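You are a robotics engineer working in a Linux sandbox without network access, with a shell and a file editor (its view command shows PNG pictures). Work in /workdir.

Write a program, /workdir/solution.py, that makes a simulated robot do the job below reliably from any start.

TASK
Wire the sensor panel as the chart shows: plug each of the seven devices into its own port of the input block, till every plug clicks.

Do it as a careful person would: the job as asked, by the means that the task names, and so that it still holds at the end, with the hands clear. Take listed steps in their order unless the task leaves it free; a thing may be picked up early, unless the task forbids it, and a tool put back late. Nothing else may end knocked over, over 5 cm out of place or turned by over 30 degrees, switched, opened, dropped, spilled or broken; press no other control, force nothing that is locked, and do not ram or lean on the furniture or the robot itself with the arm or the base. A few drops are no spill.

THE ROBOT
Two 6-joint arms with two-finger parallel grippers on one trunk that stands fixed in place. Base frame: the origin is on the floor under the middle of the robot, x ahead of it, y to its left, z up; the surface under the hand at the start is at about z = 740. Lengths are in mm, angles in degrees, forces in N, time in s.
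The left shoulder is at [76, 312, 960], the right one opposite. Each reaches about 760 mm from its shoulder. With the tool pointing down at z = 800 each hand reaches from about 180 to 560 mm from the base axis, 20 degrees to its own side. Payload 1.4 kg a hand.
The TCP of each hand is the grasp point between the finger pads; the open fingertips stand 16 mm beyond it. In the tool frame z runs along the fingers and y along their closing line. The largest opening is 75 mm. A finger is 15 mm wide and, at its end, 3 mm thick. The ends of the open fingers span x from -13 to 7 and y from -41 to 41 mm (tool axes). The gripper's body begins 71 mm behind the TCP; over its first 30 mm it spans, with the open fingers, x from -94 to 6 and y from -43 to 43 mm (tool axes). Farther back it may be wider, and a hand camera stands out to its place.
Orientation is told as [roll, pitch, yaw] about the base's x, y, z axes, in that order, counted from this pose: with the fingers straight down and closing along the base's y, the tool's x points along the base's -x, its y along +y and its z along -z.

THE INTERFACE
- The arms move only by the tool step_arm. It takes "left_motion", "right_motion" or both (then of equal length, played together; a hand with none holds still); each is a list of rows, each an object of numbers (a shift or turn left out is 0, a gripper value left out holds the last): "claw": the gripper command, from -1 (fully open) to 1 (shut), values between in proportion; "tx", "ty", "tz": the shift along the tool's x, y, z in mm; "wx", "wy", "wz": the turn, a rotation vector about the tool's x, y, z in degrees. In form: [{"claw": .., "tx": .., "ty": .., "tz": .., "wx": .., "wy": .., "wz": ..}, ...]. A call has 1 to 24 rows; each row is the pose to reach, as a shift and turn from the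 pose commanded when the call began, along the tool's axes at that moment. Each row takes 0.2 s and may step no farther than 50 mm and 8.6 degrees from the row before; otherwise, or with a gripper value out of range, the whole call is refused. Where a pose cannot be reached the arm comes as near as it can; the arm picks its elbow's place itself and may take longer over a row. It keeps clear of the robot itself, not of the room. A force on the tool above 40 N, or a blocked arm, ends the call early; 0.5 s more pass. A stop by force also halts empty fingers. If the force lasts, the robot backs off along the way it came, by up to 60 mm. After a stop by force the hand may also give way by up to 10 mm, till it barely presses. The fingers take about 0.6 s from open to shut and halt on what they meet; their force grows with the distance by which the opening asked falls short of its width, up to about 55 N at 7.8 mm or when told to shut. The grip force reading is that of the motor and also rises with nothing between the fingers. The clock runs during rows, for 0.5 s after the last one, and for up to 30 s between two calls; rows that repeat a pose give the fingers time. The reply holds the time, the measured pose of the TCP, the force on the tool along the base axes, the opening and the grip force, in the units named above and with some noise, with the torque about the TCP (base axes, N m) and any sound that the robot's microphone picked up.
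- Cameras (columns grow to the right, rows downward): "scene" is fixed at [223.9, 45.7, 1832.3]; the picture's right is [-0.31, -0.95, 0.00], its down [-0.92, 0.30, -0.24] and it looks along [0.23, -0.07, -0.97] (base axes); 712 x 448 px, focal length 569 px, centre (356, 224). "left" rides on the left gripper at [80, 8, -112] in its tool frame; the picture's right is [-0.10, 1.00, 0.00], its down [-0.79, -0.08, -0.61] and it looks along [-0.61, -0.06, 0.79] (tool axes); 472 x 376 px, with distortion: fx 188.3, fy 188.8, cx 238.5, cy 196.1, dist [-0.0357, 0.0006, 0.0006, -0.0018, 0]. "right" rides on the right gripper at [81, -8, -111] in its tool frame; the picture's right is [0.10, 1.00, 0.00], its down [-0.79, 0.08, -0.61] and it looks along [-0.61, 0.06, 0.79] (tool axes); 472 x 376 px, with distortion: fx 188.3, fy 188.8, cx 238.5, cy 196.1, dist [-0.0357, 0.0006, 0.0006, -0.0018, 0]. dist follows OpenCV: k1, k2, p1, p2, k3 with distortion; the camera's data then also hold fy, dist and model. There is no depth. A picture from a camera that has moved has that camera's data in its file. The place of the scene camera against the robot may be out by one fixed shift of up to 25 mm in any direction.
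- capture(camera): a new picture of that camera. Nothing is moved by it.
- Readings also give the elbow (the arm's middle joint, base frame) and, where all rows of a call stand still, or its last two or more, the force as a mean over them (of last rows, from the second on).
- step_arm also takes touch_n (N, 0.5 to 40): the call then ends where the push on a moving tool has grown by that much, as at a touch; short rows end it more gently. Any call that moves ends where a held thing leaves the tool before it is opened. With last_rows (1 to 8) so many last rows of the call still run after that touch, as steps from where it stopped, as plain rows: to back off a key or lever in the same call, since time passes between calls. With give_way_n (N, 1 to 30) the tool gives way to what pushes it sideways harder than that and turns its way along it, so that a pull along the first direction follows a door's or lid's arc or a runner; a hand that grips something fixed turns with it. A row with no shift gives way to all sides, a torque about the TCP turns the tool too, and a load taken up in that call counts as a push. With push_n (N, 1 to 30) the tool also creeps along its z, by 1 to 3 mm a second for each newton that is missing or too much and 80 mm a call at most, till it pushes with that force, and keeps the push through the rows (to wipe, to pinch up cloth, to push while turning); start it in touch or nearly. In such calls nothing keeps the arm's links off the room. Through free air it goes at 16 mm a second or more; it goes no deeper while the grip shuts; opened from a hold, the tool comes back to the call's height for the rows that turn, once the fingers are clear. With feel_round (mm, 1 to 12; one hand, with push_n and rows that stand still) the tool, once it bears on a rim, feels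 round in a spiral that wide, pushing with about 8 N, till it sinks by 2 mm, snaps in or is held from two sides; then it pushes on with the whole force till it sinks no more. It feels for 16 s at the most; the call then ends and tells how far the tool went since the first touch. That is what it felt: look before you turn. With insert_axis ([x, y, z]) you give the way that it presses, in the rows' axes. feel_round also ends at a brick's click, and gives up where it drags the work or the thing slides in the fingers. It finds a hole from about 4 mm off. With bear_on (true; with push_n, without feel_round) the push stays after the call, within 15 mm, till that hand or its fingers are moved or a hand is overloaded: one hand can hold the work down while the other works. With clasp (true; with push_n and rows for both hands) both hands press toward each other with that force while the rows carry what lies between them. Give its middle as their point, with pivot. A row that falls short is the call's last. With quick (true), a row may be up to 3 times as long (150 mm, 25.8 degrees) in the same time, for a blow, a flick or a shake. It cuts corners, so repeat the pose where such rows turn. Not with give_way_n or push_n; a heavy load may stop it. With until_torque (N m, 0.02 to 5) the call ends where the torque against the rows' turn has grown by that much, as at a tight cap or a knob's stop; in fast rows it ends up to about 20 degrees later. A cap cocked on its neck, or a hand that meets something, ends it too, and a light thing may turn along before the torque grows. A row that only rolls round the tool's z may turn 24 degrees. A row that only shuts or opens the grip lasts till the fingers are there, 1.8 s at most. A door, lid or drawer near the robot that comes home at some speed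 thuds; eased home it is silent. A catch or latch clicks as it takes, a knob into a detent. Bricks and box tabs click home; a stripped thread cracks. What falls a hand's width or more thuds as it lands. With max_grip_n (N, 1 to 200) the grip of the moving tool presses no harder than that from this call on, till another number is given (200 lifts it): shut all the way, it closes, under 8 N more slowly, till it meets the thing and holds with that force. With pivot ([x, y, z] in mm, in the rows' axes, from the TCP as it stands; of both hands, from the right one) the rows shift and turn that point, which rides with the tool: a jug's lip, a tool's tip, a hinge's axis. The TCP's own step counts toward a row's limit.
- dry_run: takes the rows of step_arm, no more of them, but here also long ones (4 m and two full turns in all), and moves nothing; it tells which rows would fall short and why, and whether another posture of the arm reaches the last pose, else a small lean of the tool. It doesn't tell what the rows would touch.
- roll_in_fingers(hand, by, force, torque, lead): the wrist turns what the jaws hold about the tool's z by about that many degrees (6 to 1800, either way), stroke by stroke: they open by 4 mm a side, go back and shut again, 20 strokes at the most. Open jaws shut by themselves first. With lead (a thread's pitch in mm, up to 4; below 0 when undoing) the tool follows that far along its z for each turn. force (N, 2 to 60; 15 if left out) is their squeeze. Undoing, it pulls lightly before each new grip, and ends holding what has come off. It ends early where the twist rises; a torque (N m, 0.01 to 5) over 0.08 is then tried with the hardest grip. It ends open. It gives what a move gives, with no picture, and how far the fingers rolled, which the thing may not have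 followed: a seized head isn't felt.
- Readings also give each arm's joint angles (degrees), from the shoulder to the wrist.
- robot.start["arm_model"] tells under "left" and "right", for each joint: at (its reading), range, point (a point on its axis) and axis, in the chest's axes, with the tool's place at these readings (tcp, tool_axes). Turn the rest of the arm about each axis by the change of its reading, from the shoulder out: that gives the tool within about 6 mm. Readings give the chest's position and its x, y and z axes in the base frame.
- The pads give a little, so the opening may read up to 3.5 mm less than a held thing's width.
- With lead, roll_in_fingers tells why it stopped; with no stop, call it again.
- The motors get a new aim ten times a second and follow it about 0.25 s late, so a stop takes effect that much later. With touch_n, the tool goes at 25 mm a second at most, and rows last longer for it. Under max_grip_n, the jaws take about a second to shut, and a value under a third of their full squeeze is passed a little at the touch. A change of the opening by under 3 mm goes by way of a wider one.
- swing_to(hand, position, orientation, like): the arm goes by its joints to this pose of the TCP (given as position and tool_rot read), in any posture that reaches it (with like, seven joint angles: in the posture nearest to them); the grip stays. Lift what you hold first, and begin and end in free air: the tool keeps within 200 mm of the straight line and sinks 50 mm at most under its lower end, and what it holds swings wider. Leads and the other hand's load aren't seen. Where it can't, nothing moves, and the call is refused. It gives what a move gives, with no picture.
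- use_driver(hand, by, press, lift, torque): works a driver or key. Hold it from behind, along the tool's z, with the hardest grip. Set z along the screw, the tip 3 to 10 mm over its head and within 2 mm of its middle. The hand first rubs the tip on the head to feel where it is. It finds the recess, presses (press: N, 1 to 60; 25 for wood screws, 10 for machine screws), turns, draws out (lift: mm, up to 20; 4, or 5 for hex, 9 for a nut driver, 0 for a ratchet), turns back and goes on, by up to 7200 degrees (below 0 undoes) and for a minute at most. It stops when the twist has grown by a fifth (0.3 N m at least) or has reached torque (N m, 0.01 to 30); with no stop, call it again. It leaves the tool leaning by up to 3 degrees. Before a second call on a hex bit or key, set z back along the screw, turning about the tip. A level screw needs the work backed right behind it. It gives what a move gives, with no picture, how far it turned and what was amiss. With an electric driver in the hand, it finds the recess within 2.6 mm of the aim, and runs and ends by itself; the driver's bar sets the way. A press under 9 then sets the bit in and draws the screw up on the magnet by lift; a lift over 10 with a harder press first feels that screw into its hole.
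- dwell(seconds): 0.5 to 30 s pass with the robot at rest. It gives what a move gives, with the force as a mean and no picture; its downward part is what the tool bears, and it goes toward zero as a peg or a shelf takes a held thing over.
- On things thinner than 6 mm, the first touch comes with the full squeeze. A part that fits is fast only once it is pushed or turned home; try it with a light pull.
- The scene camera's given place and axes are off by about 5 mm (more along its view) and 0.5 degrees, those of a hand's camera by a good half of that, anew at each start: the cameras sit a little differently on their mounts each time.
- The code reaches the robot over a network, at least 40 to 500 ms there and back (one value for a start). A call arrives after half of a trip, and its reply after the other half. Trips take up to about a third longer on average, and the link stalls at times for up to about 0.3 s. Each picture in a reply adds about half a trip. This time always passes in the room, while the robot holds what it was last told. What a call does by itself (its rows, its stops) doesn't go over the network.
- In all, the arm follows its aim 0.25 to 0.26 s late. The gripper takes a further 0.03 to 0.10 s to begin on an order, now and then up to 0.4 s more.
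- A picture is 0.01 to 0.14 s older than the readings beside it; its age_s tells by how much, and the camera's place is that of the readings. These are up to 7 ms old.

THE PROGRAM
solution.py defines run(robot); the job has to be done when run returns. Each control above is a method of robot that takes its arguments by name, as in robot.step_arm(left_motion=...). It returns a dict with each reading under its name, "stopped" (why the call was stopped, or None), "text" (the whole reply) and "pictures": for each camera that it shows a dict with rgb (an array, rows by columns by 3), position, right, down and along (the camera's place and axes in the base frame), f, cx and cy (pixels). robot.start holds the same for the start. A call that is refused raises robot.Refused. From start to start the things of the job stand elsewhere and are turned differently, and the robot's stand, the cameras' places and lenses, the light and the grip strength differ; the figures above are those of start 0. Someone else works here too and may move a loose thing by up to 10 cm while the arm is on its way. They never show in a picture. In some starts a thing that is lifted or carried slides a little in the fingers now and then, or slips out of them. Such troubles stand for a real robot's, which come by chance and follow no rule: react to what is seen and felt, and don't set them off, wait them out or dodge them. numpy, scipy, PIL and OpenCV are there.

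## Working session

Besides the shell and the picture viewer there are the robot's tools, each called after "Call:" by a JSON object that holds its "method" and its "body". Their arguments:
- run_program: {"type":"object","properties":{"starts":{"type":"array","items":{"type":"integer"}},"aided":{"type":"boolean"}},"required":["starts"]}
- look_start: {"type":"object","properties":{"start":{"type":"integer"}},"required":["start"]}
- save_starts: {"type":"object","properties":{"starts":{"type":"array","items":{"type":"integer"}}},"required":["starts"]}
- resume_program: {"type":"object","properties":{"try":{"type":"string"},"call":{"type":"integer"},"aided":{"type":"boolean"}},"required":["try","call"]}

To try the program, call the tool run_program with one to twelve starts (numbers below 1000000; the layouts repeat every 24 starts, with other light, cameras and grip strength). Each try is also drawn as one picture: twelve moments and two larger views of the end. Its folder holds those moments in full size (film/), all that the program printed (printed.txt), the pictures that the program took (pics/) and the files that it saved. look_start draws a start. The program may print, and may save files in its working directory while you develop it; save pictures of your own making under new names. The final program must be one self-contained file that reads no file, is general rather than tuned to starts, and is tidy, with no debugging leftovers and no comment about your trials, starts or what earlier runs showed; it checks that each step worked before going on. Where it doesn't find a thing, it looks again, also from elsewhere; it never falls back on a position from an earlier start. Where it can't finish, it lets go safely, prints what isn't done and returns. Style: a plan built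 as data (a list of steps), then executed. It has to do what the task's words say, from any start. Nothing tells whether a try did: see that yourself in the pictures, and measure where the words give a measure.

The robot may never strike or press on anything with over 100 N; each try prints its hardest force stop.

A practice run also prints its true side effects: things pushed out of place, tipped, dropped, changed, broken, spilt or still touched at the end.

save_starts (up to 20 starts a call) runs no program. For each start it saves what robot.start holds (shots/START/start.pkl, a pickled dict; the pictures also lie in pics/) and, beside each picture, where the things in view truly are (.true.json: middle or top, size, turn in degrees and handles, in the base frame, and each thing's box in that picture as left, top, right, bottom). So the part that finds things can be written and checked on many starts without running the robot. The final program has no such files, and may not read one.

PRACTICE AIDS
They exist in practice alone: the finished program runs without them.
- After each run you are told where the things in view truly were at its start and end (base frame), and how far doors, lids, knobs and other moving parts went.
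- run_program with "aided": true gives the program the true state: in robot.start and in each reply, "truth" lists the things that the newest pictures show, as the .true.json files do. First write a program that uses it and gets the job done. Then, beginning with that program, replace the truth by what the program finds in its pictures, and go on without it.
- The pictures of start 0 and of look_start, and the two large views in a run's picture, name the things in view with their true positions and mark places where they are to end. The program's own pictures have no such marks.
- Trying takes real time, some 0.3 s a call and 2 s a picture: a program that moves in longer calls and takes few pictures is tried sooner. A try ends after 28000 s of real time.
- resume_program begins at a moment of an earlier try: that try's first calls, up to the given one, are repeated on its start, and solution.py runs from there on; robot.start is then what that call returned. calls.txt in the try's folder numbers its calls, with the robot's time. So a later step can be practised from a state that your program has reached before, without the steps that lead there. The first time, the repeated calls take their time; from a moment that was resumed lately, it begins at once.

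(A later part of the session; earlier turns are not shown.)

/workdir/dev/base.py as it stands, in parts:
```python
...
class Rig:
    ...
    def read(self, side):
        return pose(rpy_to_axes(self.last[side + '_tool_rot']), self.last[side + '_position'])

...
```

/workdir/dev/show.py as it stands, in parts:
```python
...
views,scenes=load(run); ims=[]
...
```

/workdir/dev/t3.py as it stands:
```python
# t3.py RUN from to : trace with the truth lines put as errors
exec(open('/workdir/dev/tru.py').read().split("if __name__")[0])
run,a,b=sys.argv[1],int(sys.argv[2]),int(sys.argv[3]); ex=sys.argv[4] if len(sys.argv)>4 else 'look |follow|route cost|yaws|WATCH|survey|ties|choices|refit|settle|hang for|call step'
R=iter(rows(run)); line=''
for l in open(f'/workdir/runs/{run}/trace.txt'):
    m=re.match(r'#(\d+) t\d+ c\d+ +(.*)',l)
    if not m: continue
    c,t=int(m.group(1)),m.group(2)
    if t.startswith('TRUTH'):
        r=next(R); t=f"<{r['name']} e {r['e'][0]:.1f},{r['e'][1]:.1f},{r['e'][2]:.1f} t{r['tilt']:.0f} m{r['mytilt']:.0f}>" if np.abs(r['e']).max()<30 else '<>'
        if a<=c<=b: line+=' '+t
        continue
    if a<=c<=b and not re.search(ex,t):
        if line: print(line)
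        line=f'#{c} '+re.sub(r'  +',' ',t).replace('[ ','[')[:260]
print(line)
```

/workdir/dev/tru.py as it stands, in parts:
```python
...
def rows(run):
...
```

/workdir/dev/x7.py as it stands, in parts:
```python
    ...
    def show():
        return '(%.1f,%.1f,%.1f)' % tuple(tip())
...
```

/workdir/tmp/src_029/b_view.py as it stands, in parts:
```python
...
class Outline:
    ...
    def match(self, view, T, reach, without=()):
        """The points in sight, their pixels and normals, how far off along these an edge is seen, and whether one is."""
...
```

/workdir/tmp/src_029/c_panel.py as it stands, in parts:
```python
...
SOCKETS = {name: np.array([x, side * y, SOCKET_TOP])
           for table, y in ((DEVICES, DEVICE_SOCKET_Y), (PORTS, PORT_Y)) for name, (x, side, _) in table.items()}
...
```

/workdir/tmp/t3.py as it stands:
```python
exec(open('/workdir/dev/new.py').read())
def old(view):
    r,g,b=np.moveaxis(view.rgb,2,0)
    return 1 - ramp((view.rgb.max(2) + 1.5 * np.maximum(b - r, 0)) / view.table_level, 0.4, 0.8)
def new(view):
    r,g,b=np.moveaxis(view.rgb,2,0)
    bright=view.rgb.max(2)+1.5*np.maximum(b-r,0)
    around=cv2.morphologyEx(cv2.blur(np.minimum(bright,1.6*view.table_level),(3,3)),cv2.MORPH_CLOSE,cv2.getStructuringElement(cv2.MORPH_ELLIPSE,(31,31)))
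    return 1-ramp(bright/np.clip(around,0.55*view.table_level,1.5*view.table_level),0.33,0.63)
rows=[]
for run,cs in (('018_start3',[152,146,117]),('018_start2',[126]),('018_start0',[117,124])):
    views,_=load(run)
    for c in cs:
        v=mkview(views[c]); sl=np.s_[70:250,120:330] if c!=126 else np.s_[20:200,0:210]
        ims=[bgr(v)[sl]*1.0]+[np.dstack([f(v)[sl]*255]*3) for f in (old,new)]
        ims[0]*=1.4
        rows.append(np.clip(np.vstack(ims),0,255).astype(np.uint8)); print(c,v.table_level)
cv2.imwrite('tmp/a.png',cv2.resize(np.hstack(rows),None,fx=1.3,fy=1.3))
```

```bash
cd /workdir && grep -n "seated" runs/029_start20/trace.txt | cut -c1-250 | head -40; python3 dev/t3.py 029_start20 160 222 | cut -c1-230 | grep -v "look\|follow"
```

```text
44:#33 t60 c17 seated {'NETWORK': -0.63, 'BIN A': -0.54, 'BIN B': -0.54, 'BIN C': -0.56, 'NET': -0.6, '1': -0.48, '3': -0.47, '5': -0.49} []
106:#74 t153 c45 seated {'NETWORK': 0.57, 'BIN A': -0.54, 'BIN B': -0.53, 'BIN C': -0.55, 'NET': -0.64, '1': -0.51, '3': -0.49, '5': -0.5} ['NETWORK']
134:#93 t202 c66 seated {'NETWORK': 0.53, 'BIN A': -0.55, 'BIN B': -0.53, 'BIN C': -0.55, 'NET': -0.65, '1': -0.51, '3': -0.49, '5': -0.5} ['NETWORK']
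162:#112 t255 c88 seated {'NETWORK': 0.54, 'BIN A': -0.54, 'BIN B': -0.53, 'BIN C': -0.56, 'NET': -0.65, '1': -0.51, '3': -0.49, '5': -0.5} ['NETWORK']
200:#137 t314 c106 seated {'NETWORK': 0.56, 'BIN A': -0.53, 'BIN B': -0.53, 'BIN C': -0.56, 'NET': -0.65, '1': -0.51, '3': -0.49, '5': -0.5} ['NETWORK']
265:#178 t401 c127 seated {'SUPPLY': -0.61, 'NEST': -0.59, 'VACUUM': -0.58, '24 V': -0.61, '2': -0.54, '6': -0.52} ['NETWORK', 'NET']
330:#222 t497 c151 seated {'SUPPLY': 0.65, 'NEST': -0.57, 'VACUUM': -0.58, '24 V': -0.64, '2': -0.57, '6': -0.55} ['NETWORK', 'NET', 'SUPPLY']
410:#281 t620 c179 seated {'SUPPLY': 0.69, 'NEST': -0.58, 'VACUUM': -0.58, '24 V': -0.65, '2': -0.57, '6': -0.55} ['NETWORK', 'NET', 'SUPPLY']
447:#305 t682 c202 seated {'SUPPLY': 0.65, 'NEST': -0.59, 'VACUUM': -0.58, '24 V': -0.64, '2': -0.56, '6': -0.55} ['NETWORK', 'NET', 'SUPPLY']
533:#365 t818 c233 seated {'SUPPLY': 0.33, 'NEST': -0.59, 'VACUUM': -0.58, '24 V': -0.64, '2': -0.57, '6': -0.55} ['NETWORK', 'NET', 'SUPPLY']
556:#380 t871 c256 seated {'SUPPLY': 0.31, 'NEST': -0.59, 'VACUUM': -0.58, '24 V': -0.64, '2': -0.57, '6': -0.55} ['NETWORK', 'NET', 'SUPPLY']
592:#404 t939 c280 seated {'SUPPLY': 0.42, 'NEST': -0.59, 'VACUUM': -0.58, '24 V': -0.64, '2': -0.57, '6': -0.55} ['NETWORK', 'NET', 'SUPPLY']
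674:#462 t1076 c315 seated {'SUPPLY': 0.32, 'NEST': -0.6, 'VACUUM': -0.58, '24 V': -0.65, '2': -0.57, '6': -0.55} ['NETWORK', 'NET', 'SUPPLY']
713:#487 t1142 c342 seated {'SUPPLY': 0.35, 'NEST': -0.59, 'VACUUM': -0.57, '24 V': -0.65, '2': -0.57, '6': -0.55} ['NETWORK', 'NET', 'SUPPLY']
779:#528 t1241 c354 seated {'NETWORK': 0.57, 'BIN A': -0.54, 'BIN B': -0.53, 'BIN C': -0.56, 'NET': 0.5, '1': -0.48, '3': -0.48, '5': -0.49} ['NETWORK', 'NET', 'SUPPLY', '24 V']
845:#572 t1321 c365 seated {'NETWORK': 0.55, 'BIN A': -0.12, 'BIN B': 0.57, 'BIN C': -0.55, 'NET': 0.55, '1': -0.5, '3': -0.49, '5': -0.5} ['NETWORK', 'NET', 'SUPPLY', '24 V', 'BIN B']
902:#607 t1394 c377 seated {'SUPPLY': 0.16, 'NEST': -0.58, 'VACUUM': -0.58, '24 V': 0.67, '2': -0.45, '6': -0.51} ['NETWORK', 'NET', 'SUPPLY', '24 V', 'BIN B', '1']
965:#649 t1477 c392 seated {'SUPPLY': 0.19, 'NEST': -0.23, 'VACUUM': 0.61, '24 V': 0.71, '2': -0.49, '6': -0.54} ['NETWORK', 'NET', 'SUPPLY', '24 V', 'BIN B', '1', 'VACUUM']
1022:#684 t1549 c405 seated {'NETWORK': 0.56, 'BIN A': -0.52, 'BIN B': 0.56, 'BIN C': -0.55, 'NET': 0.38, '1': 0.47, '3': -0.45, '5': -0.48} ['NETWORK', 'NET', 'SUPPLY', '24 V', 'BIN B', '1', 'VACUUM', '2']
1121:#749 t1670 c421 seated {'NETWORK': 0.48, 'BIN A': 0.26, 'BIN B': 0.56, 'BIN C': -0.54, 'NET': 0.4, '1': 0.54, '3': -0.47, '5': -0.5} ['NETWORK', 'NET', 'SUPPLY', '24 V', 'BIN B', '1', 'VACUUM', '2', 'BIN A']
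1179:#785 t1744 c435 seated {'NETWORK': 0.42, 'BIN A': 0.43, 'BIN B': 0.54, 'BIN C': -0.55, 'NET': 0.11, '1': 0.35, '3': 0.54, '5': -0.48} ['NETWORK', 'NET', 'SUPPLY', '24 V', 'BIN B', '1', 'VACUUM', '2', 'BIN A', '3']
1241:#826 t1821 c446 seated {'NETWORK': 0.3, 'BIN A': 0.34, 'BIN B': 0.37, 'BIN C': 0.62, 'NET': 0.09, '1': 0.41, '3': 0.55, '5': -0.48} ['NETWORK', 'NET', 'SUPPLY', '24 V', 'BIN B', '1', 'VACUUM', '2', 'BIN A', '3', 'BIN C']
1297:#861 t1893 c458 seated {'SUPPLY': 0.16, 'NEST': -0.54, 'VACUUM': 0.57, '24 V': 0.47, '2': 0.52, '6': -0.42} ['NETWORK', 'NET', 'SUPPLY', '24 V', 'BIN B', '1', 'VACUUM', '2', 'BIN A', '3', 'BIN C', '5']
1406:#938 t2054 c472 seated {'SUPPLY': 0.2, 'NEST': -0.54, 'VACUUM': 0.58, '24 V': 0.5, '2': 0.52, '6': -0.41} ['NETWORK', 'NET', 'SUPPLY', '24 V', 'BIN B', '1', 'VACUUM', '2', 'BIN A', '3', 'BIN C', '5']
1465:#977 t2125 c481 seated {'SUPPLY': 0.21, 'NEST': 0.35, 'VACUUM': 0.56, '24 V': 0.61, '2': 0.52, '6': -0.46} ['NETWORK', 'NET', 'SUPPLY', '24 V', 'BIN B', '1', 'VACUUM', '2', 'BIN A', '3', 'BIN C', '5', 'NEST']
#160 stood up, lean 66 tip [0. -0.4 -6.5] gap 15.5 <stood e -0.3,0.6,-2.3 t10 m172>
#162 stood up, lean 58 tip [0. -0.2 -5.3] gap 15.5 <stood e 0.7,0.1,-1.9 t2 m180>
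#164 pressed 1 F [-2.4, 1.5, 13.7] tip [0.4 -0.5 -15.1] True <pressed e 0.8,0.1,-4.8 t1 m177>
#168 === STEP plug_in ['SUPPLY', '24 V']
#178 seated {'SUPPLY': -0.61, 'NEST': -0.59, 'VACUUM': -0.58, '24 V': -0.61, '2': -0.54, '6': -0.52} ['NETWORK', 'NET']
#178 chosen [59. 0. 0. 32.]
#186 at grip, tool off [-1.6 -1. 0.3] tips 0.3
#186 held back 35.3 deep 2.0 side 3.8 lean 59 score 0.34 <lying e 0.2,0.5,0.4 t91 m90>
#189 hold gap 14.2 slide 1.0 score 0.58 tip [32.1 0. 28.2] <hold e 2.8,-0.2,-0.2 t91 m90>
#198 hold gap 14.2 slide 0.1 score 0.49 tip [32.2 0. 28.3] <hold e 2.1,0.4,-0.5 t1 m180>
#202 before yaw 20.0 give 0.0 tip [-5.6 -1.5 7.9] <before e 0.7,0.1,0.3 t1 m180>
#206 lowered tip [-1.8 -0.4 -6.4] rim -1.2 <lowered e 1.8,0.3,-1.0 t3 m180>
#206 lean 55 surprise -6
#207 pressed 1 F [-8.1, -3.3, 18.4] tip [-0.9 0.9 -15.5] True <pressed e 2.5,-0.9,-5.0 t3 m180>
#211 === STEP plug_in ['24 V', 'SUPPLY']
#222 seated {'SUPPLY': 0.65, 'NEST': -0.57, 'VACUUM': -0.58, '24 V': -0.64, '2': -0.57, '6': -0.55} ['NETWORK', 'NET', 'SUPPLY']
#222 chosen [67. 8. 0. 24.]
```

```bash
cd /workdir && python3 dev/t3.py 029_start20 222 366 'look |follow|route cost|WATCH|survey|ties|choices|refit|settle|hang for|seated|max_grip' | cut -c1-200; grep -h "call step" runs/029_*/trace.txt | grep -o "\['.*" | sed 's/[0-9.]\+/N/g' | sort | uniq -c | sort -rn | head -20
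```

```text
#222 chosen [67. 8. 0. 24.]
#230 at grip, tool off [1.7 -1.2 2.8] tips 4.8
#230 held back 28.2 deep 2.4 side 1.4 lean 67 score 0.43 <lying e 1.9,2.2,0.2 t77 m99>
#233 hold gap 17.2 slide -0.2 score 0.61 tip [26.8 0. 19.6] <hold e 4.4,1.4,-1.6 t77 m100>
#233 yaws [(25, -3, 0.4), (30, -6, 1.7), (20, -9, 5.4), (35, -9, 12.3), (100, -9, 28.3), (15, -9, 30.9)]
#236 hold gap 15.1 slide 10.3 score 0.34 tip [36.3 0. 23.7] <hold e 5.9,0.8,-11.7 t41 m176>
#240 before yaw 25.0 give -3.0 tip [-7. -1.7 5.8] <before e 3.9,0.0,-11.1 t40 m177>
#244 lowered tip [-11.1 -0.8 -20.2] rim -1.6 <lowered e 5.1,0.5,-12.7 t43 m174>
#244 lean 53 surprise -20
#245 pressed 1 F [-14.2, -7.8, 24.3] tip [-4. 0.7 -26.9] False <pressed e 6.5,0.2,-15.3 t52 m177>
#247 pressed 6 F [-11.5, -5.3, 23.2] tip [0.5 1.5 -26.1] False <pressed e 6.5,-0.1,-15.1 t48 m171>
#253 stood up, lean 48 tip [0. 0.7 -23.2] gap 16.0 <stood e 5.6,-0.8,-9.7 t72 m180>
#255 pressed 3 F [-5.5, -2.0, 20.1] tip [3.6 -0.5 -27.9] False <pressed e 6.8,1.0,-14.0 t67 m174>
#257 pressed 9 F [-4.3, -2.1, 16.9] tip [6.4 0.9 -26. ] False <pressed e 5.9,-0.3,-13.2 t60 m167>
#259 pressed 15 F [2.6, 1.4, 17.8] tip [8.3 0.3 -24.3] False <pressed e 6.9,-0.3,-12.9 t54 m161>
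#261 pressed -3 F [-7.8, -3.9, 17.6] tip [0.3 1.8 -29.5] False <pressed e 6.4,-0.7,-14.3 t74 m180>
#264 pulled 3 [9.5 -0.1 -9.7]
#265 pulled 10 [20.5 -0.4 32.2]
#266 SETBACK 24 V the plug does not go in
#266 place [-45. -266. 8.] -159 15.8
#281 chosen [100. 0. 0. 20. 34.]
#287 at grip, tool off [-1.2 -0.8 -0.7] tips -0.1
#287 held back 32.6 deep 3.1 side -1.0 lean 115 score 0.41 <lying e 0.0,-1.6,1.1 t106 m71>
#290 hold gap 14.4 slide 10.9 score 0.31 tip [38.2 -0. -10.1] <hold e 0.7,0.6,-10.8 t106 m70>
#290 SETBACK 24 V the grip is not fit for a socket
#290 place [-45. -266. 8.] -159 23.3
#305 chosen [72. 8. -10. 32.]
#311 at grip, tool off [1. 0.8 1.4] tips 1.3
#311 held back 34.1 deep -0.1 side 1.6 lean 72 score 0.55 <lying e -2.0,0.4,3.0 t103 m91>
#314 hold gap 14.2 slide -1.5 score 0.39 tip [31. 0. 21.] <hold e -2.0,0.5,2.2 t101 m91>
#314 yaws [(25, -6, 1.4), (30, -9, 3.7), (20, -12, 5.8), (35, -12, 7.6), (15, -12, 17.1), (100, -12, 17.2)]
#317 hold gap 14.2 slide 2.0 score 0.41 tip [32.9 0. 21.6] <hold e -2.9,-0.8,-0.6 t20 m173>
#321 before yaw 25.0 give -6.0 tip [-6.9 -1.2 6.5] <before e -3.2,0.3,0.1 t19 m174>
#325 lowered tip [2.2 -0.3 -4.3] rim -0.3 <lowered e -4.7,0.1,-2.5 t33 m174>
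#325 lean 72 surprise 0
#328 stood up, lean 45 tip [0. -1.1 -16.6] gap 15.2 <stood e -8.1,0.9,-6.1 t54 m170>
#330 pressed 1 F [-11.9, -4.9, 20.0] tip [-2.4 0.8 -30.7] False <pressed e -8.2,-0.7,-13.6 t72 m180>
#332 pressed 6 F [-5.4, -3.5, 19.9] tip [2.7 0.6 -30.5] False <pressed e -7.3,-1.1,-14.5 t70 m171>
#337 stood up, lean 45 tip [-0. -0.8 -25.3] gap 15.2 <stood e -8.3,0.3,-9.4 t75 m176>
#339 pressed 3 F [-9.7, -5.6, 23.0] tip [-0.6 -0.6 -30.6] False <pressed e -8.8,-0.4,-13.9 t74 m176>
#341 pressed 9 F [-7.0, -3.0, 21.6] tip [5.5 -0.8 -29.3] False <pressed e -7.5,0.1,-14.4 t70 m168>
#343 pressed 15 F [-3.3, -0.8, 15.7] tip [10.2 -1.7 -24. ] False <pressed e -7.6,0.8,-13.5 t63 m160>
#345 pressed -3 F [-7.8, -4.0, 14.2] tip [2. -0.2 -30.6] False <pressed e -8.0,-0.5,-15.1 t84 m180>
#348 pulled 3 [8.8 -1.4 -8.9]
#349 pulled 10 [22.3 -2.2 34.5]
#350 SETBACK 24 V the plug does not go in
#350 place [21. -302. 8.] -135 10.6
#365 chosen [100. -15. 180. 32. 34.]
    162 ['heard: snap']
      1 ['stopped in row N (right hand): the arm was blocked; the commanded pose is now the measured one']
      1 ['stopped in row N (left hand): the held thing left the tool; the commanded pose is now the measured one']
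      1 ['stopped in row N (left hand): the force on the tool passed its limit at N N (the readings are from after the stop); the commanded pose is now the mea']
      1 ['heard: thud, thud']
      1 ['heard: thud', 'stopped in row N (right hand): the held thing left the tool; the commanded pose is now the measured one']
      1 ['heard: snap', 'stopped in row N (left hand): the arm was blocked; the commanded pose is now the measured one']
      1 ['heard: pop']
```

```bash
cd /workdir && cat dev/show.py; cat dev/tru.py; ls runs/029_start20/pics | head -5
```

```text
# show.py run scale cols call...   (call may be sN for the survey ending at N)
exec(open('/workdir/dev/new.py').read())
run,s,cols=sys.argv[1],float(sys.argv[2]),int(sys.argv[3])
views,scenes=load(run); ims=[]
for a in sys.argv[4:]:
    sc=scenes[int(a[1:])] if a[0]=='s' else None
    for c in (sc['views'] if sc else [int(a)]):
        v=mkview(views[c]); im=bgr(v,s)
        if im.mean()<70: im=np.clip(im*(70/im.mean()),0,255).astype(np.uint8)
        if sc:
            for i,p in enumerate(sc['plugs']):
                draw_plug(im,v,Plug(*p),s); cv2.putText(im,str(i),tuple((v.project(p[1]+8*p[2])*s).astype(int).tolist()),0,0.45,(255,255,255),1)
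            for P in sc['cables']: draw_path(im,v,P,s)
            for P in sc['arches'].values(): draw_path(im,v,P[::2],s,(255,255,0))
        im=im[:int(300*s)]
        cv2.putText(im,str(c),(4,16),0,0.55,(0,255,255),2); ims.append(im)
cv2.imwrite('/workdir/tmp/a.png',tile(ims,cols))
exec(open('/workdir/dev/new.py').read())
import re
def rows(run):
    views,scenes=load(run); o=inv(next(iter(scenes.values()))['arm']['base'])[:3,3]
    O=np.array([round((o[0]-25)/50)*50+25.3, round((o[1]+15)/50)*50-15,740]); step=''
    for l in open(f'/workdir/runs/{run}/trace.txt'):
        if '=== STEP plug_in' in l: step=re.findall(r"'([^']*)'",l)[0]
        if 'TRUTH' in l:
            c=int(l.split()[0][1:]); name,side,mine,axis,ty,centre,tilt,yaw,ft=eval(l[l.index('TRUTH')+6:])
            mine,axis,ty=map(np.array,(mine,axis,ty)); e=np.array(centre)-O-mine; deep=np.cross(ty,axis)*-1
            yield dict(c=c,step=step,name=name,e=np.array([e@deep,e@ty,e@axis]),tilt=tilt,mytilt=math.degrees(math.acos(axis[2])),centre=np.array(centre)-O,mine=mine,axis=axis,ty=ty,deep=deep,yaw=yaw)
if __name__=='__main__':
  for run in sys.argv[1].split(','):
    line=''; n=0
    for r in rows(run):
        if r['name']=='lying':
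            if n>1: print(line)
            line=f"{run[-2:]} {r['step']} #{r['c']}"; n=0
        if r['name']=='before' : n+=2
        if n<=2 and r['name'] in ('lying','hold','before','lowered'):
            line+=f" {r['name'][:2]}[{r['e'][0]:.0f},{r['e'][1]:.0f},{r['e'][2]:.0f}|{r['tilt']-r['mytilt']:.0f}]".replace('-0','0')
    if n>1: print(line)
000_left.json
000_left.png
000_right.json
000_right.png
000_scene.json
```

```bash
cd /workdir && grep -n "pop\|thud\|stopped in" runs/029_*/trace.txt | cut -c1-250; python3 dev/show.py 029_start20 1.0 4 314 317 321 325 328 337 s365
```

```text
runs/029_start1/trace.txt:944:#614 t1345 c320   call step_arm right F [-2.4, 1.6, -0.2] gap 0.1  ['heard: thud', 'stopped in row 12 (right hand): the held thing left the tool; the commanded pose is now the measured one']
runs/029_start11/trace.txt:921:#629 t1297 c305   call step_arm left F [1.0, 0.4, 0.6] gap 20.0  ['stopped in row 3 (left hand): the force on the tool passed its limit at 40 N (the readings are from after the stop); the commanded pose is now the mea']
runs/029_start11/trace.txt:1246:#846 t1750 c416   call step_arm left F [2.4, -2.9, -3.0] gap 14.3  ['heard: pop']
runs/029_start20/trace.txt:576:#390 t911 c263   call step_arm right F [1.2, 1.2, 2.4] gap 2.4  ['stopped in row 14 (right hand): the arm was blocked; the commanded pose is now the measured one']
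runs/029_start5/trace.txt:596:#401 t883 c248   call step_arm left F [-0.5, 0.4, 0.6] gap 14.4  ['heard: snap', 'stopped in row 10 (left hand): the arm was blocked; the commanded pose is now the measured one']
runs/029_start5/trace.txt:1131:#771 t1652 c418   call step_arm right F [0.8, 1.4, -4.6] gap 14.1  ['heard: thud, thud']
runs/029_start8/trace.txt:146:#95 t208 c62   call step_arm left F [-0.6, -0.4, -1.0] gap 0.0  ['stopped in row 1 (left hand): the held thing left the tool; the commanded pose is now the measured one']Traceback (most recent call last):
  File "/workdir/dev/show.py", line 8, in <module>
    v=mkview(views[c]); im=bgr(v,s)
             ~~~~~^^^
KeyError: 321
```

View /workdir/tmp/a.png

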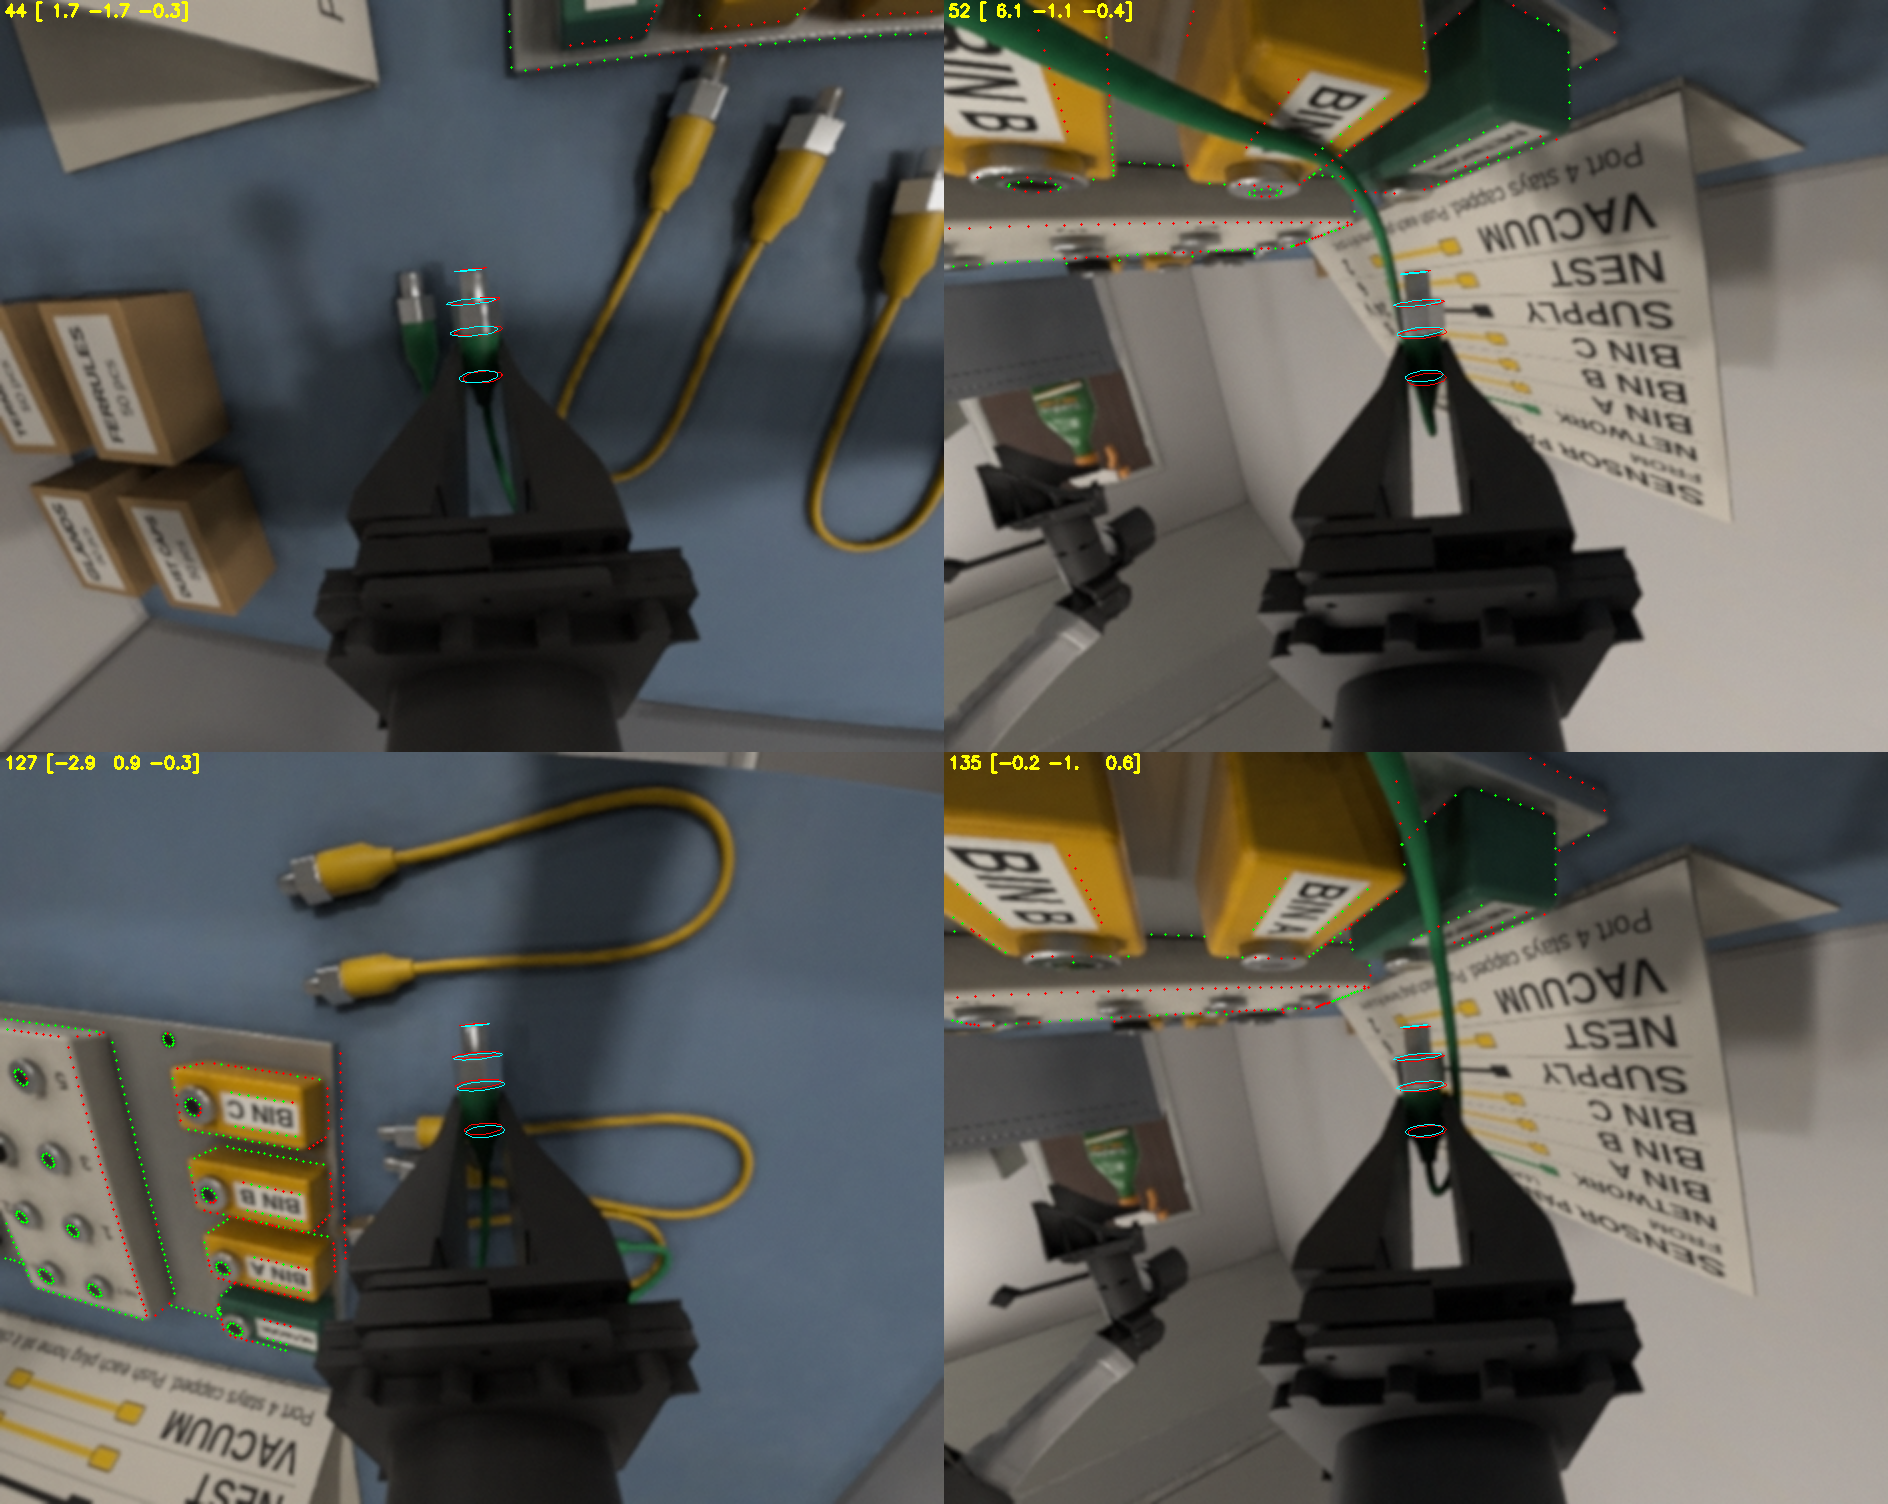

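```bash
cd /workdir && python3 - <<'E'
s=open('dev/show.py').read()
s=s.replace("for c in (sc['views'] if sc else [int(a)]):","for c in (sc['views'] if sc else [max(k for k in views if k<=int(a))]):")
s=s.replace("sc=scenes[int(a[1:])] if","sc=scenes[max(k for k in scenes if k<=int(a[1:]))] if")
open('dev/show.py','w').write(s)
E
python3 dev/show.py 029_start20 1.0 4 s305 311 314 317 321 325 328 337 s365
```

```text
(no output)
```

View /workdir/tmp/a.png

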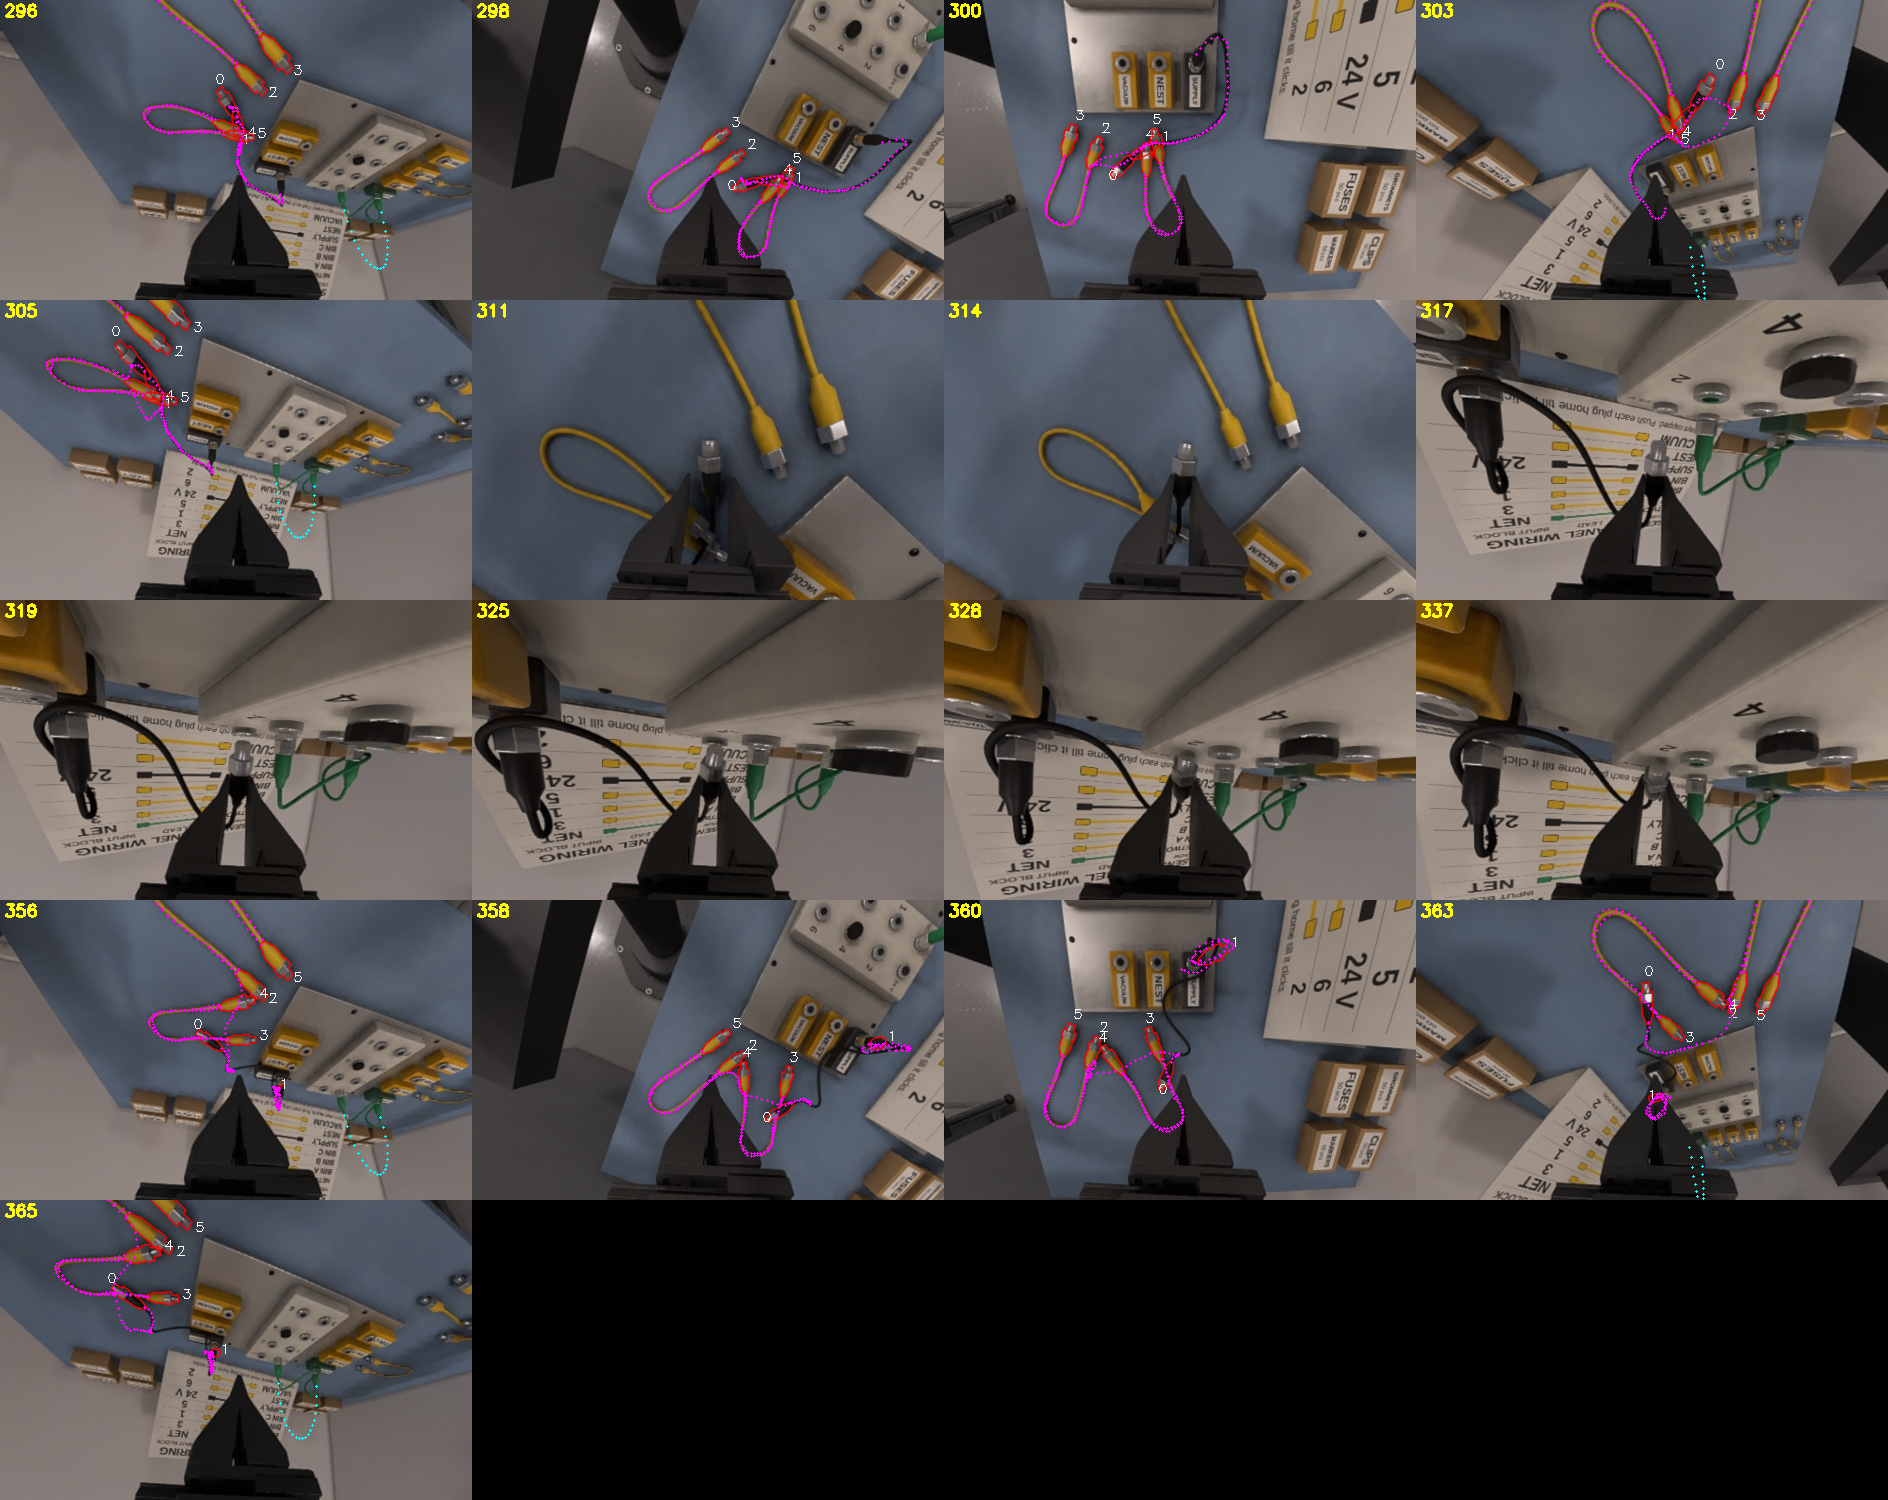

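```bash
cd /workdir && cat > tmp/k1.py <<'E'
# true tip (relative to mouth) before/after each sweep
exec(open('/workdir/dev/tru.py').read().split("if __name__")[0])
import glob
def nums(s): return [float(x) for x in re.findall(r'-?\d+\.?\d*(?:e-?\d+)?',s)]
allrows=[]
for d in sorted(glob.glob(f'/workdir/runs/{sys.argv[1]}*')):
    run=d.split('/')[-1]; R=iter(rows(run)); cur=None; n=0
    for l in open(d+'/trace.txt'):
        m=re.match(r'#(\d+) t\d+ c\d+ +(.*)',l)
        if not m: continue
        c,t=int(m.group(1)),m.group(2)
        if t.startswith('chosen'): n=0
        if t.startswith('before'):
            v=nums(t); cur=dict(run=run[9:],c=c,yaw=v[0],b=np.array(v[2:5]),n=n); n+=1
        if t.startswith('lowered'):
            v=nums(t); cur['l']=np.array(v[:3]); cur['rim']=v[3]; allrows.append(cur)
        if t.startswith('TRUTH'):
            r=next(R)
            if np.abs(r['e']).max()<30 and cur is not None and r['name'] in('before','lowered'): cur['e'+r['name'][0]]=r['e']; cur['t'+r['name'][0]]=r['tilt']; cur['step']=r['step']
        if t.startswith('pressed') and t.endswith('True'): cur['ok']=True
import pickle; pickle.dump(allrows,open('tmp/k1.pkl','wb'))
for r in allrows:
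    if 'el' in r and 'eb' in r and (not r.get('ok') or r['n']>0):
        print(r['run'],r['step'],r['c'],'n',r['n'],'b',r['b'][:2],'eb',r['eb'],f"t{r['tb']:.0f}",'rim',r['rim'],'l',r['l'],'el',r['el'][:2],f"t{r['tl']:.0f}",'OK' if r.get('ok') else '')
print(len(allrows),sum(r['n']==0 for r in allrows),sum(r['n']==0 and r.get('ok',False) for r in allrows))
for s in SOCKETS:
    E=np.array([r['eb'] for r in allrows if r.get('step')==s and r['n']==0 and 'eb' in r and r['tb']<15]); B=np.array([r['b'] for r in allrows if r.get('step')==s and r['n']==0 and 'eb' in r and r['tb']<15])
    if len(E): print(s,len(E),E.mean(0),E.std(0),'b',B.mean(0),B.std(0))
E
python3 tmp/k1.py 029 | sed 's/  */ /g; s/\[ /[/g'
```

```text
1 BIN A 440 n 0 b [-5.7 0.1] eb [2.49 -0.36 -0.09] t2 rim 0.5 l [2.9 5.9 0.1] el [1.56 -0.37] t2 
1 BIN A 448 n 1 b [-8.9 -0.4] eb [2.45 -0.13 0.1 ] t2 rim 0.6 l [-1.5 0. -4.6] el [2.32 -0.29] t3 OK
10 24 V 205 n 0 b [-8.2 -0.2] eb [6.41 0.23 0.12] t3 rim 0.6 l [12.8 0.2 -7.1] el [1.54 0.72] t3 
10 24 V 215 n 1 b [-11.7 -1.4] eb [5.83 4.41 1.94] t3 rim 2.3 l [9.5 4.9 -2.1] el [2.11 -0.43] t3 
10 24 V 225 n 2 b [-4.2 2.2] eb [0.75 -1.24 0.06] t3 rim -0.8 l [2.6 0.4 -9.4] el [-1.37 -0.41] t9 OK
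10 BIN A 458 n 0 b [-6.3 -0.6] eb [2.04 0.05 -0.1 ] t2 rim -1.1 l [-4.3 0.3 -0.3] el [1.81 0.34] t3 
10 BIN A 468 n 1 b [-9.5 -2.5] eb [2.52 -1.86 -0.29] t2 rim -1.1 l [-8. -2.1 -0.1] el [1.95 0.09] t4 
10 BIN A 478 n 2 b [-3.2 -1.3] eb [2.48 -2.07 -1.79] t2 rim -1.4 l [-0.7 -4.8 -0.1] el [2.42 -0.13] t4 
10 BIN A 488 n 3 b [-6.5 -2. ] eb [2.75 -1.7 -1.2 ] t2 rim 0.3 l [-5.1 -1.4 -0.3] el [2.06 0.08] t4 
10 BIN A 529 n 0 b [-7.1 -5. ] eb [2.78 -2.04 -0.97] t3 rim 0.7 l [-3.6 0.9 -0.3] el [1.08 -0.22] t4 
10 BIN A 538 n 1 b [-10.2 -0. ] eb [1.73 -1.72 -0.6 ] t2 rim -0.6 l [-6.4 -1.4 -0.2] el [1.46 0.11] t4 
10 BIN A 547 n 2 b [-2.8 2.3] eb [1.79 -1.42 -0.9 ] t3 rim 1.5 l [-1.4 1.9 -0.3] el [1.18 0.26] t4 
10 BIN A 555 n 3 b [-6.9 -2.2] eb [2.17 -0.39 -0.41] t3 rim 2.0 l [-4. 1.4 -0.4] el [1.37 -0.28] t4 OK
10 BIN C 681 n 0 b [-6.9 0.6] eb [-1.01 -0.15 -1.6 ] t9 rim -1.2 l [5.1 0.2 -3. ] el [-1.2 0.09] t9 
10 BIN C 690 n 1 b [-9.8 0.9] eb [-1.31 -0.48 -1.1 ] t10 rim -1.2 l [-6.3 0.5 -5.8] el [-2.45 0.62] t15 
11 BIN A 414 n 0 b [-5.5 -0.9] eb [2.49 -2.72 -0.39] t1 rim -0.7 l [-3.5 0.4 -5.5] el [4.03 -0.83] t3 
11 BIN A 474 n 0 b [-6.3 -0.1] eb [1.82 -2.89 -0.7 ] t1 rim -0.6 l [-3. 1.1 -5.7] el [2.73 -1.24] t2 
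11 BIN A 533 n 0 b [-5.4 0.1] eb [0.67 -2.14 -0.4 ] t4 rim -0.4 l [-1.3 0.6 -4.6] el [2.78 -1.15] t5 
11 BIN C 851 n 0 b [-8. 0.4] eb [-3.41 0.88 1.9 ] t92 rim 0.6 l [-5. 0.3 -14.8] el [-3.2 0.46] t95 
11 5 1017 n 0 b [-8.4 1.6] eb [2.18 -0.48 -1.12] t4 rim -1.4 l [6.2 -3.2 -1.5] el [1.26 -0.48] t4 
11 5 1026 n 1 b [-10. 0.1] eb [2.35 -0.63 -2.11] t4 rim -1.1 l [3.4 -3.1 -1.4] el [1.86 -0.37] t4 
11 5 1034 n 2 b [-6. 1.5] eb [2.06 -0.73 -1.82] t5 rim -1.7 l [0.7 0.6 -7.2] el [1.55 -0.22] t6 OK
12 BIN B 264 n 0 b [-7. 0.9] eb [4.61 -0.81 2.79] t26 rim 0.1 l [6.1 -1.5 -1. ] el [3.51 -0.08] t36 
12 BIN B 272 n 1 b [-10.9 0.7] eb [2.5 -0.7 2.7] t36 rim -0.3 l [-13.8 2.1 -11.4] el [2.4 -0.71] t39 
12 1 364 n 0 b [-7.5 -0.7] eb [1.06 -0.57 -0.91] t1 rim 0.3 l [5.7 -2.6 -1. ] el [1.37 -0.25] t1 
12 1 374 n 1 b [-11.6 1.7] eb [1.26 -1.13 -1.31] t1 rim -0.3 l [-1. 0.6 -6.3] el [1.46 -0.84] t2 OK
18 3 403 n 0 b [-7.5 0. ] eb [1.52 -2.23 -1.41] t1 rim -1.1 l [4.9 -4.1 -0.5] el [1.16 -0.6 ] t1 
18 3 411 n 1 b [-11. -0.4] eb [2.43 -1.36 -0.38] t0 rim -1.2 l [-1.3 0. -6.1] el [1.29 -0.62] t1 OK
20 24 V 240 n 0 b [-7. -1.7] eb [3.92 0. -11.13] t40 rim -1.6 l [-11.1 -0.8 -20.2] el [5.12 0.52] t43 
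20 24 V 321 n 0 b [-6.9 -1.2] eb [-3.19 0.26 0.12] t19 rim -0.3 l [2.2 -0.3 -4.3] el [-4.68 0.07] t33 
20 24 V 421 n 0 b [-9.3 -0. ] eb [-1.81 -1.49 -2.59] t22 rim -1.8 l [-1.9 -1.2 -10.3] el [-3.24 -0.07] t32 
20 BIN A 704 n 0 b [-6.1 0.1] eb [3. -0.39 -0.18] t1 rim 1.6 l [-0.3 5.9 -0.5] el [1.43 -0.44] t2 
20 BIN A 712 n 1 b [-8. -0.2] eb [1.42 -1.3 -0.6 ] t2 rim -0.4 l [-0.9 3. -0.6] el [1.76 0.31] t2 
20 BIN A 721 n 2 b [-5.1 1.1] eb [1.97 -0.75 -0.7 ] t2 rim 0.3 l [4.1 6.6 -0.6] el [1.76 -0.41] t2 
20 BIN A 729 n 3 b [-4.7 -2.1] eb [1.76 -0.37 -0.1 ] t2 rim 1.1 l [-1.4 -0.1 -4.1] el [2.11 0.08] t2 OK
22 1 267 n 0 b [-7.7 -0.6] eb [0.47 -1. -0.6 ] t1 rim -0.8 l [6.9 -4. -0.4] el [-0.15 -0.16] t0 
22 1 277 n 1 b [-11. 1.3] eb [-0.76 -2.3 -0.7 ] t1 rim -0.2 l [2.8 -3.6 -0. ] el [-0.18 -0.92] t1 
22 1 287 n 2 b [-5.2 2.2] eb [-0.4 -3.01 -0.71] t2 rim 0.3 l [1.2 0.4 -6.3] el [-0.87 -0.85] t3 OK
22 BIN A 406 n 0 b [-6.2 -1.3] eb [0.91 -2.36 -0.5 ] t7 rim 3.6 l [8.1 -1.3 4.3] el [0.89 -0.3 ] t7 
22 BIN A 416 n 1 b [-9.3 -0.3] eb [0.4 -1.06 -1.65] t7 rim -0.1 l [-0.3 0.4 -2.8] el [0.31 -1. ] t7 OK
5 NETWORK 68 n 0 b [-5.4 -0.3] eb [2.53 0.57 -0.31] t3 rim 0.4 l [-0.1 0.4 -7. ] el [0.1 -0.86] t5 
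5 BIN A 512 n 0 b [-5. 0.1] eb [2. 0.51 0.5 ] t1 rim 4.1 l [-0.9 -3.6 -0.4] el [1.5 0.27] t3 
5 BIN A 572 n 0 b [-4.9 0.2] eb [0.75 -0.3 -0.3 ] t5 rim 0.9 l [2.3 4.8 0.3] el [0.99 -0.19] t5 
5 BIN A 582 n 1 b [-10.4 -3.4] eb [1.21 1.04 0.88] t6 rim 0.7 l [-1.6 4.8 0.2] el [0.6 -0.08] t6 
5 BIN A 590 n 2 b [-2.8 2.4] eb [1.11 -0.09 -0.1 ] t5 rim 0.9 l [4.4 5.9 0.3] el [1.17 0.07] t6 
5 BIN A 598 n 3 b [-4.9 -1.4] eb [1.33 -0.04 0.8 ] t5 rim 0.8 l [1.3 -0.1 -4.5] el [0.49 -0.46] t6 OK
7 5 545 n 0 b [-9.4 1.6] eb [1.06 -1.2 -1.32] t2 rim -0.8 l [6. -2.6 -0.3] el [1.43 -0.95] t1 
7 5 553 n 1 b [-8.7 0.2] eb [2.1 -0.51 -0.2 ] t1 rim -1.1 l [3.3 -2.3 -0.2] el [2.18 -1. ] t0 
7 5 563 n 2 b [-5.4 3. ] eb [0.83 -0.23 -1.3 ] t1 rim -0.9 l [2.3 0.7 -6.8] el [0. -0.31] t7 OK
8 NET 87 n 0 b [-8.6 0.9] eb [7.49 -0.6 -1.19] t26 rim -2.6 l [3.1 0.7 -5.8] el [7.18 -0.71] t29 
8 24 V 306 n 0 b [-6.2 -3.6] eb [3.01 -0.4 0.41] t1 rim 0.9 l [7.9 -1.3 -0.3] el [4.21 -0.41] t0 
8 24 V 316 n 1 b [-9.6 -4.8] eb [2.26 -0.59 1.3 ] t1 rim 1.1 l [7.3 -3.4 -0.8] el [2.13 2.43] t1 
8 24 V 326 n 2 b [-4.1 -2. ] eb [1.04 1.07 1.49] t2 rim 0.3 l [1.6 -1.3 -7. ] el [0.89 1.67] t8 OK
8 BIN A 540 n 0 b [-7.1 -0.1] eb [3.83 -0. -0.79] t2 rim -1.1 l [2.6 4.7 -0.2] el [2.03 -0.59] t2 
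8 BIN A 548 n 1 b [-9.4 -0.6] eb [2.46 -0.26 -0.71] t2 rim -0.8 l [-1.6 0.4 -5. ] el [2.31 -0.95] t3 OK
9 24 V 177 n 0 b [-8.2 0.7] eb [-3.74 1.48 -3.13] t32 rim -3.3 l [-1.2 0.5 -13.5] el [-5.67 0.85] t42 
246 183 138
NETWORK 13 [2.36 -0.5 -0.42] [1. 0.93 0.8 ] b [-6.72 -0.32 6.43] [1.07 0.78 1.16]
BIN A 17 [2.43 -1.1 -0.51] [1.03 1.09 0.5 ] b [-6.09 -0.31 5.82] [0.63 1.34 1.57]
BIN B 12 [1.58 -0.06 -0.26] [0.69 0.38 0.53] b [-7.12 0.88 6.42] [0.95 0.64 1.1 ]
BIN C 12 [1.16 0.11 -0.47] [0.87 0.38 0.74] b [-7.13 0.23 5.96] [1.09 1.05 1.13]
SUPPLY 12 [1.36 0.22 -0.45] [1.68 0.63 0.59] b [-7.02 -0.5 6.08] [1.03 1.17 1.27]
VACUUM 4 [1.37 0.04 0.03] [0.93 0.2 0.47] b [-6.3 -0.3 5.62] [1. 1.45 1.17]
NET 11 [1.84 -0.85 0.09] [1.01 0.81 0.91] b [-7.44 1.04 5.24] [1.17 1.01 1.42]
1 12 [1.19 -0.09 -0.37] [0.78 1.25 0.72] b [-7.2 0.34 5.89] [0.43 0.96 1.42]
3 10 [0.69 -0.58 -0.81] [0.82 0.76 0.96] b [-7.31 1.55 5.29] [0.94 0.98 1.01]
5 11 [1.28 -1.11 -1.13] [1.22 0.34 0.72] b [-7.41 1.06 4.95] [0.93 1.1 1.24]
24 V 12 [0.72 0.27 -0.15] [2.36 0.79 0.98] b [-7.75 -1.02 4.94] [0.91 1.14 1.06]
2 3 [0.4 -1.06 0.13] [0.43 0.18 1.33] b [-6.97 -0.5 5.73] [1.02 0.37 1.08]
```

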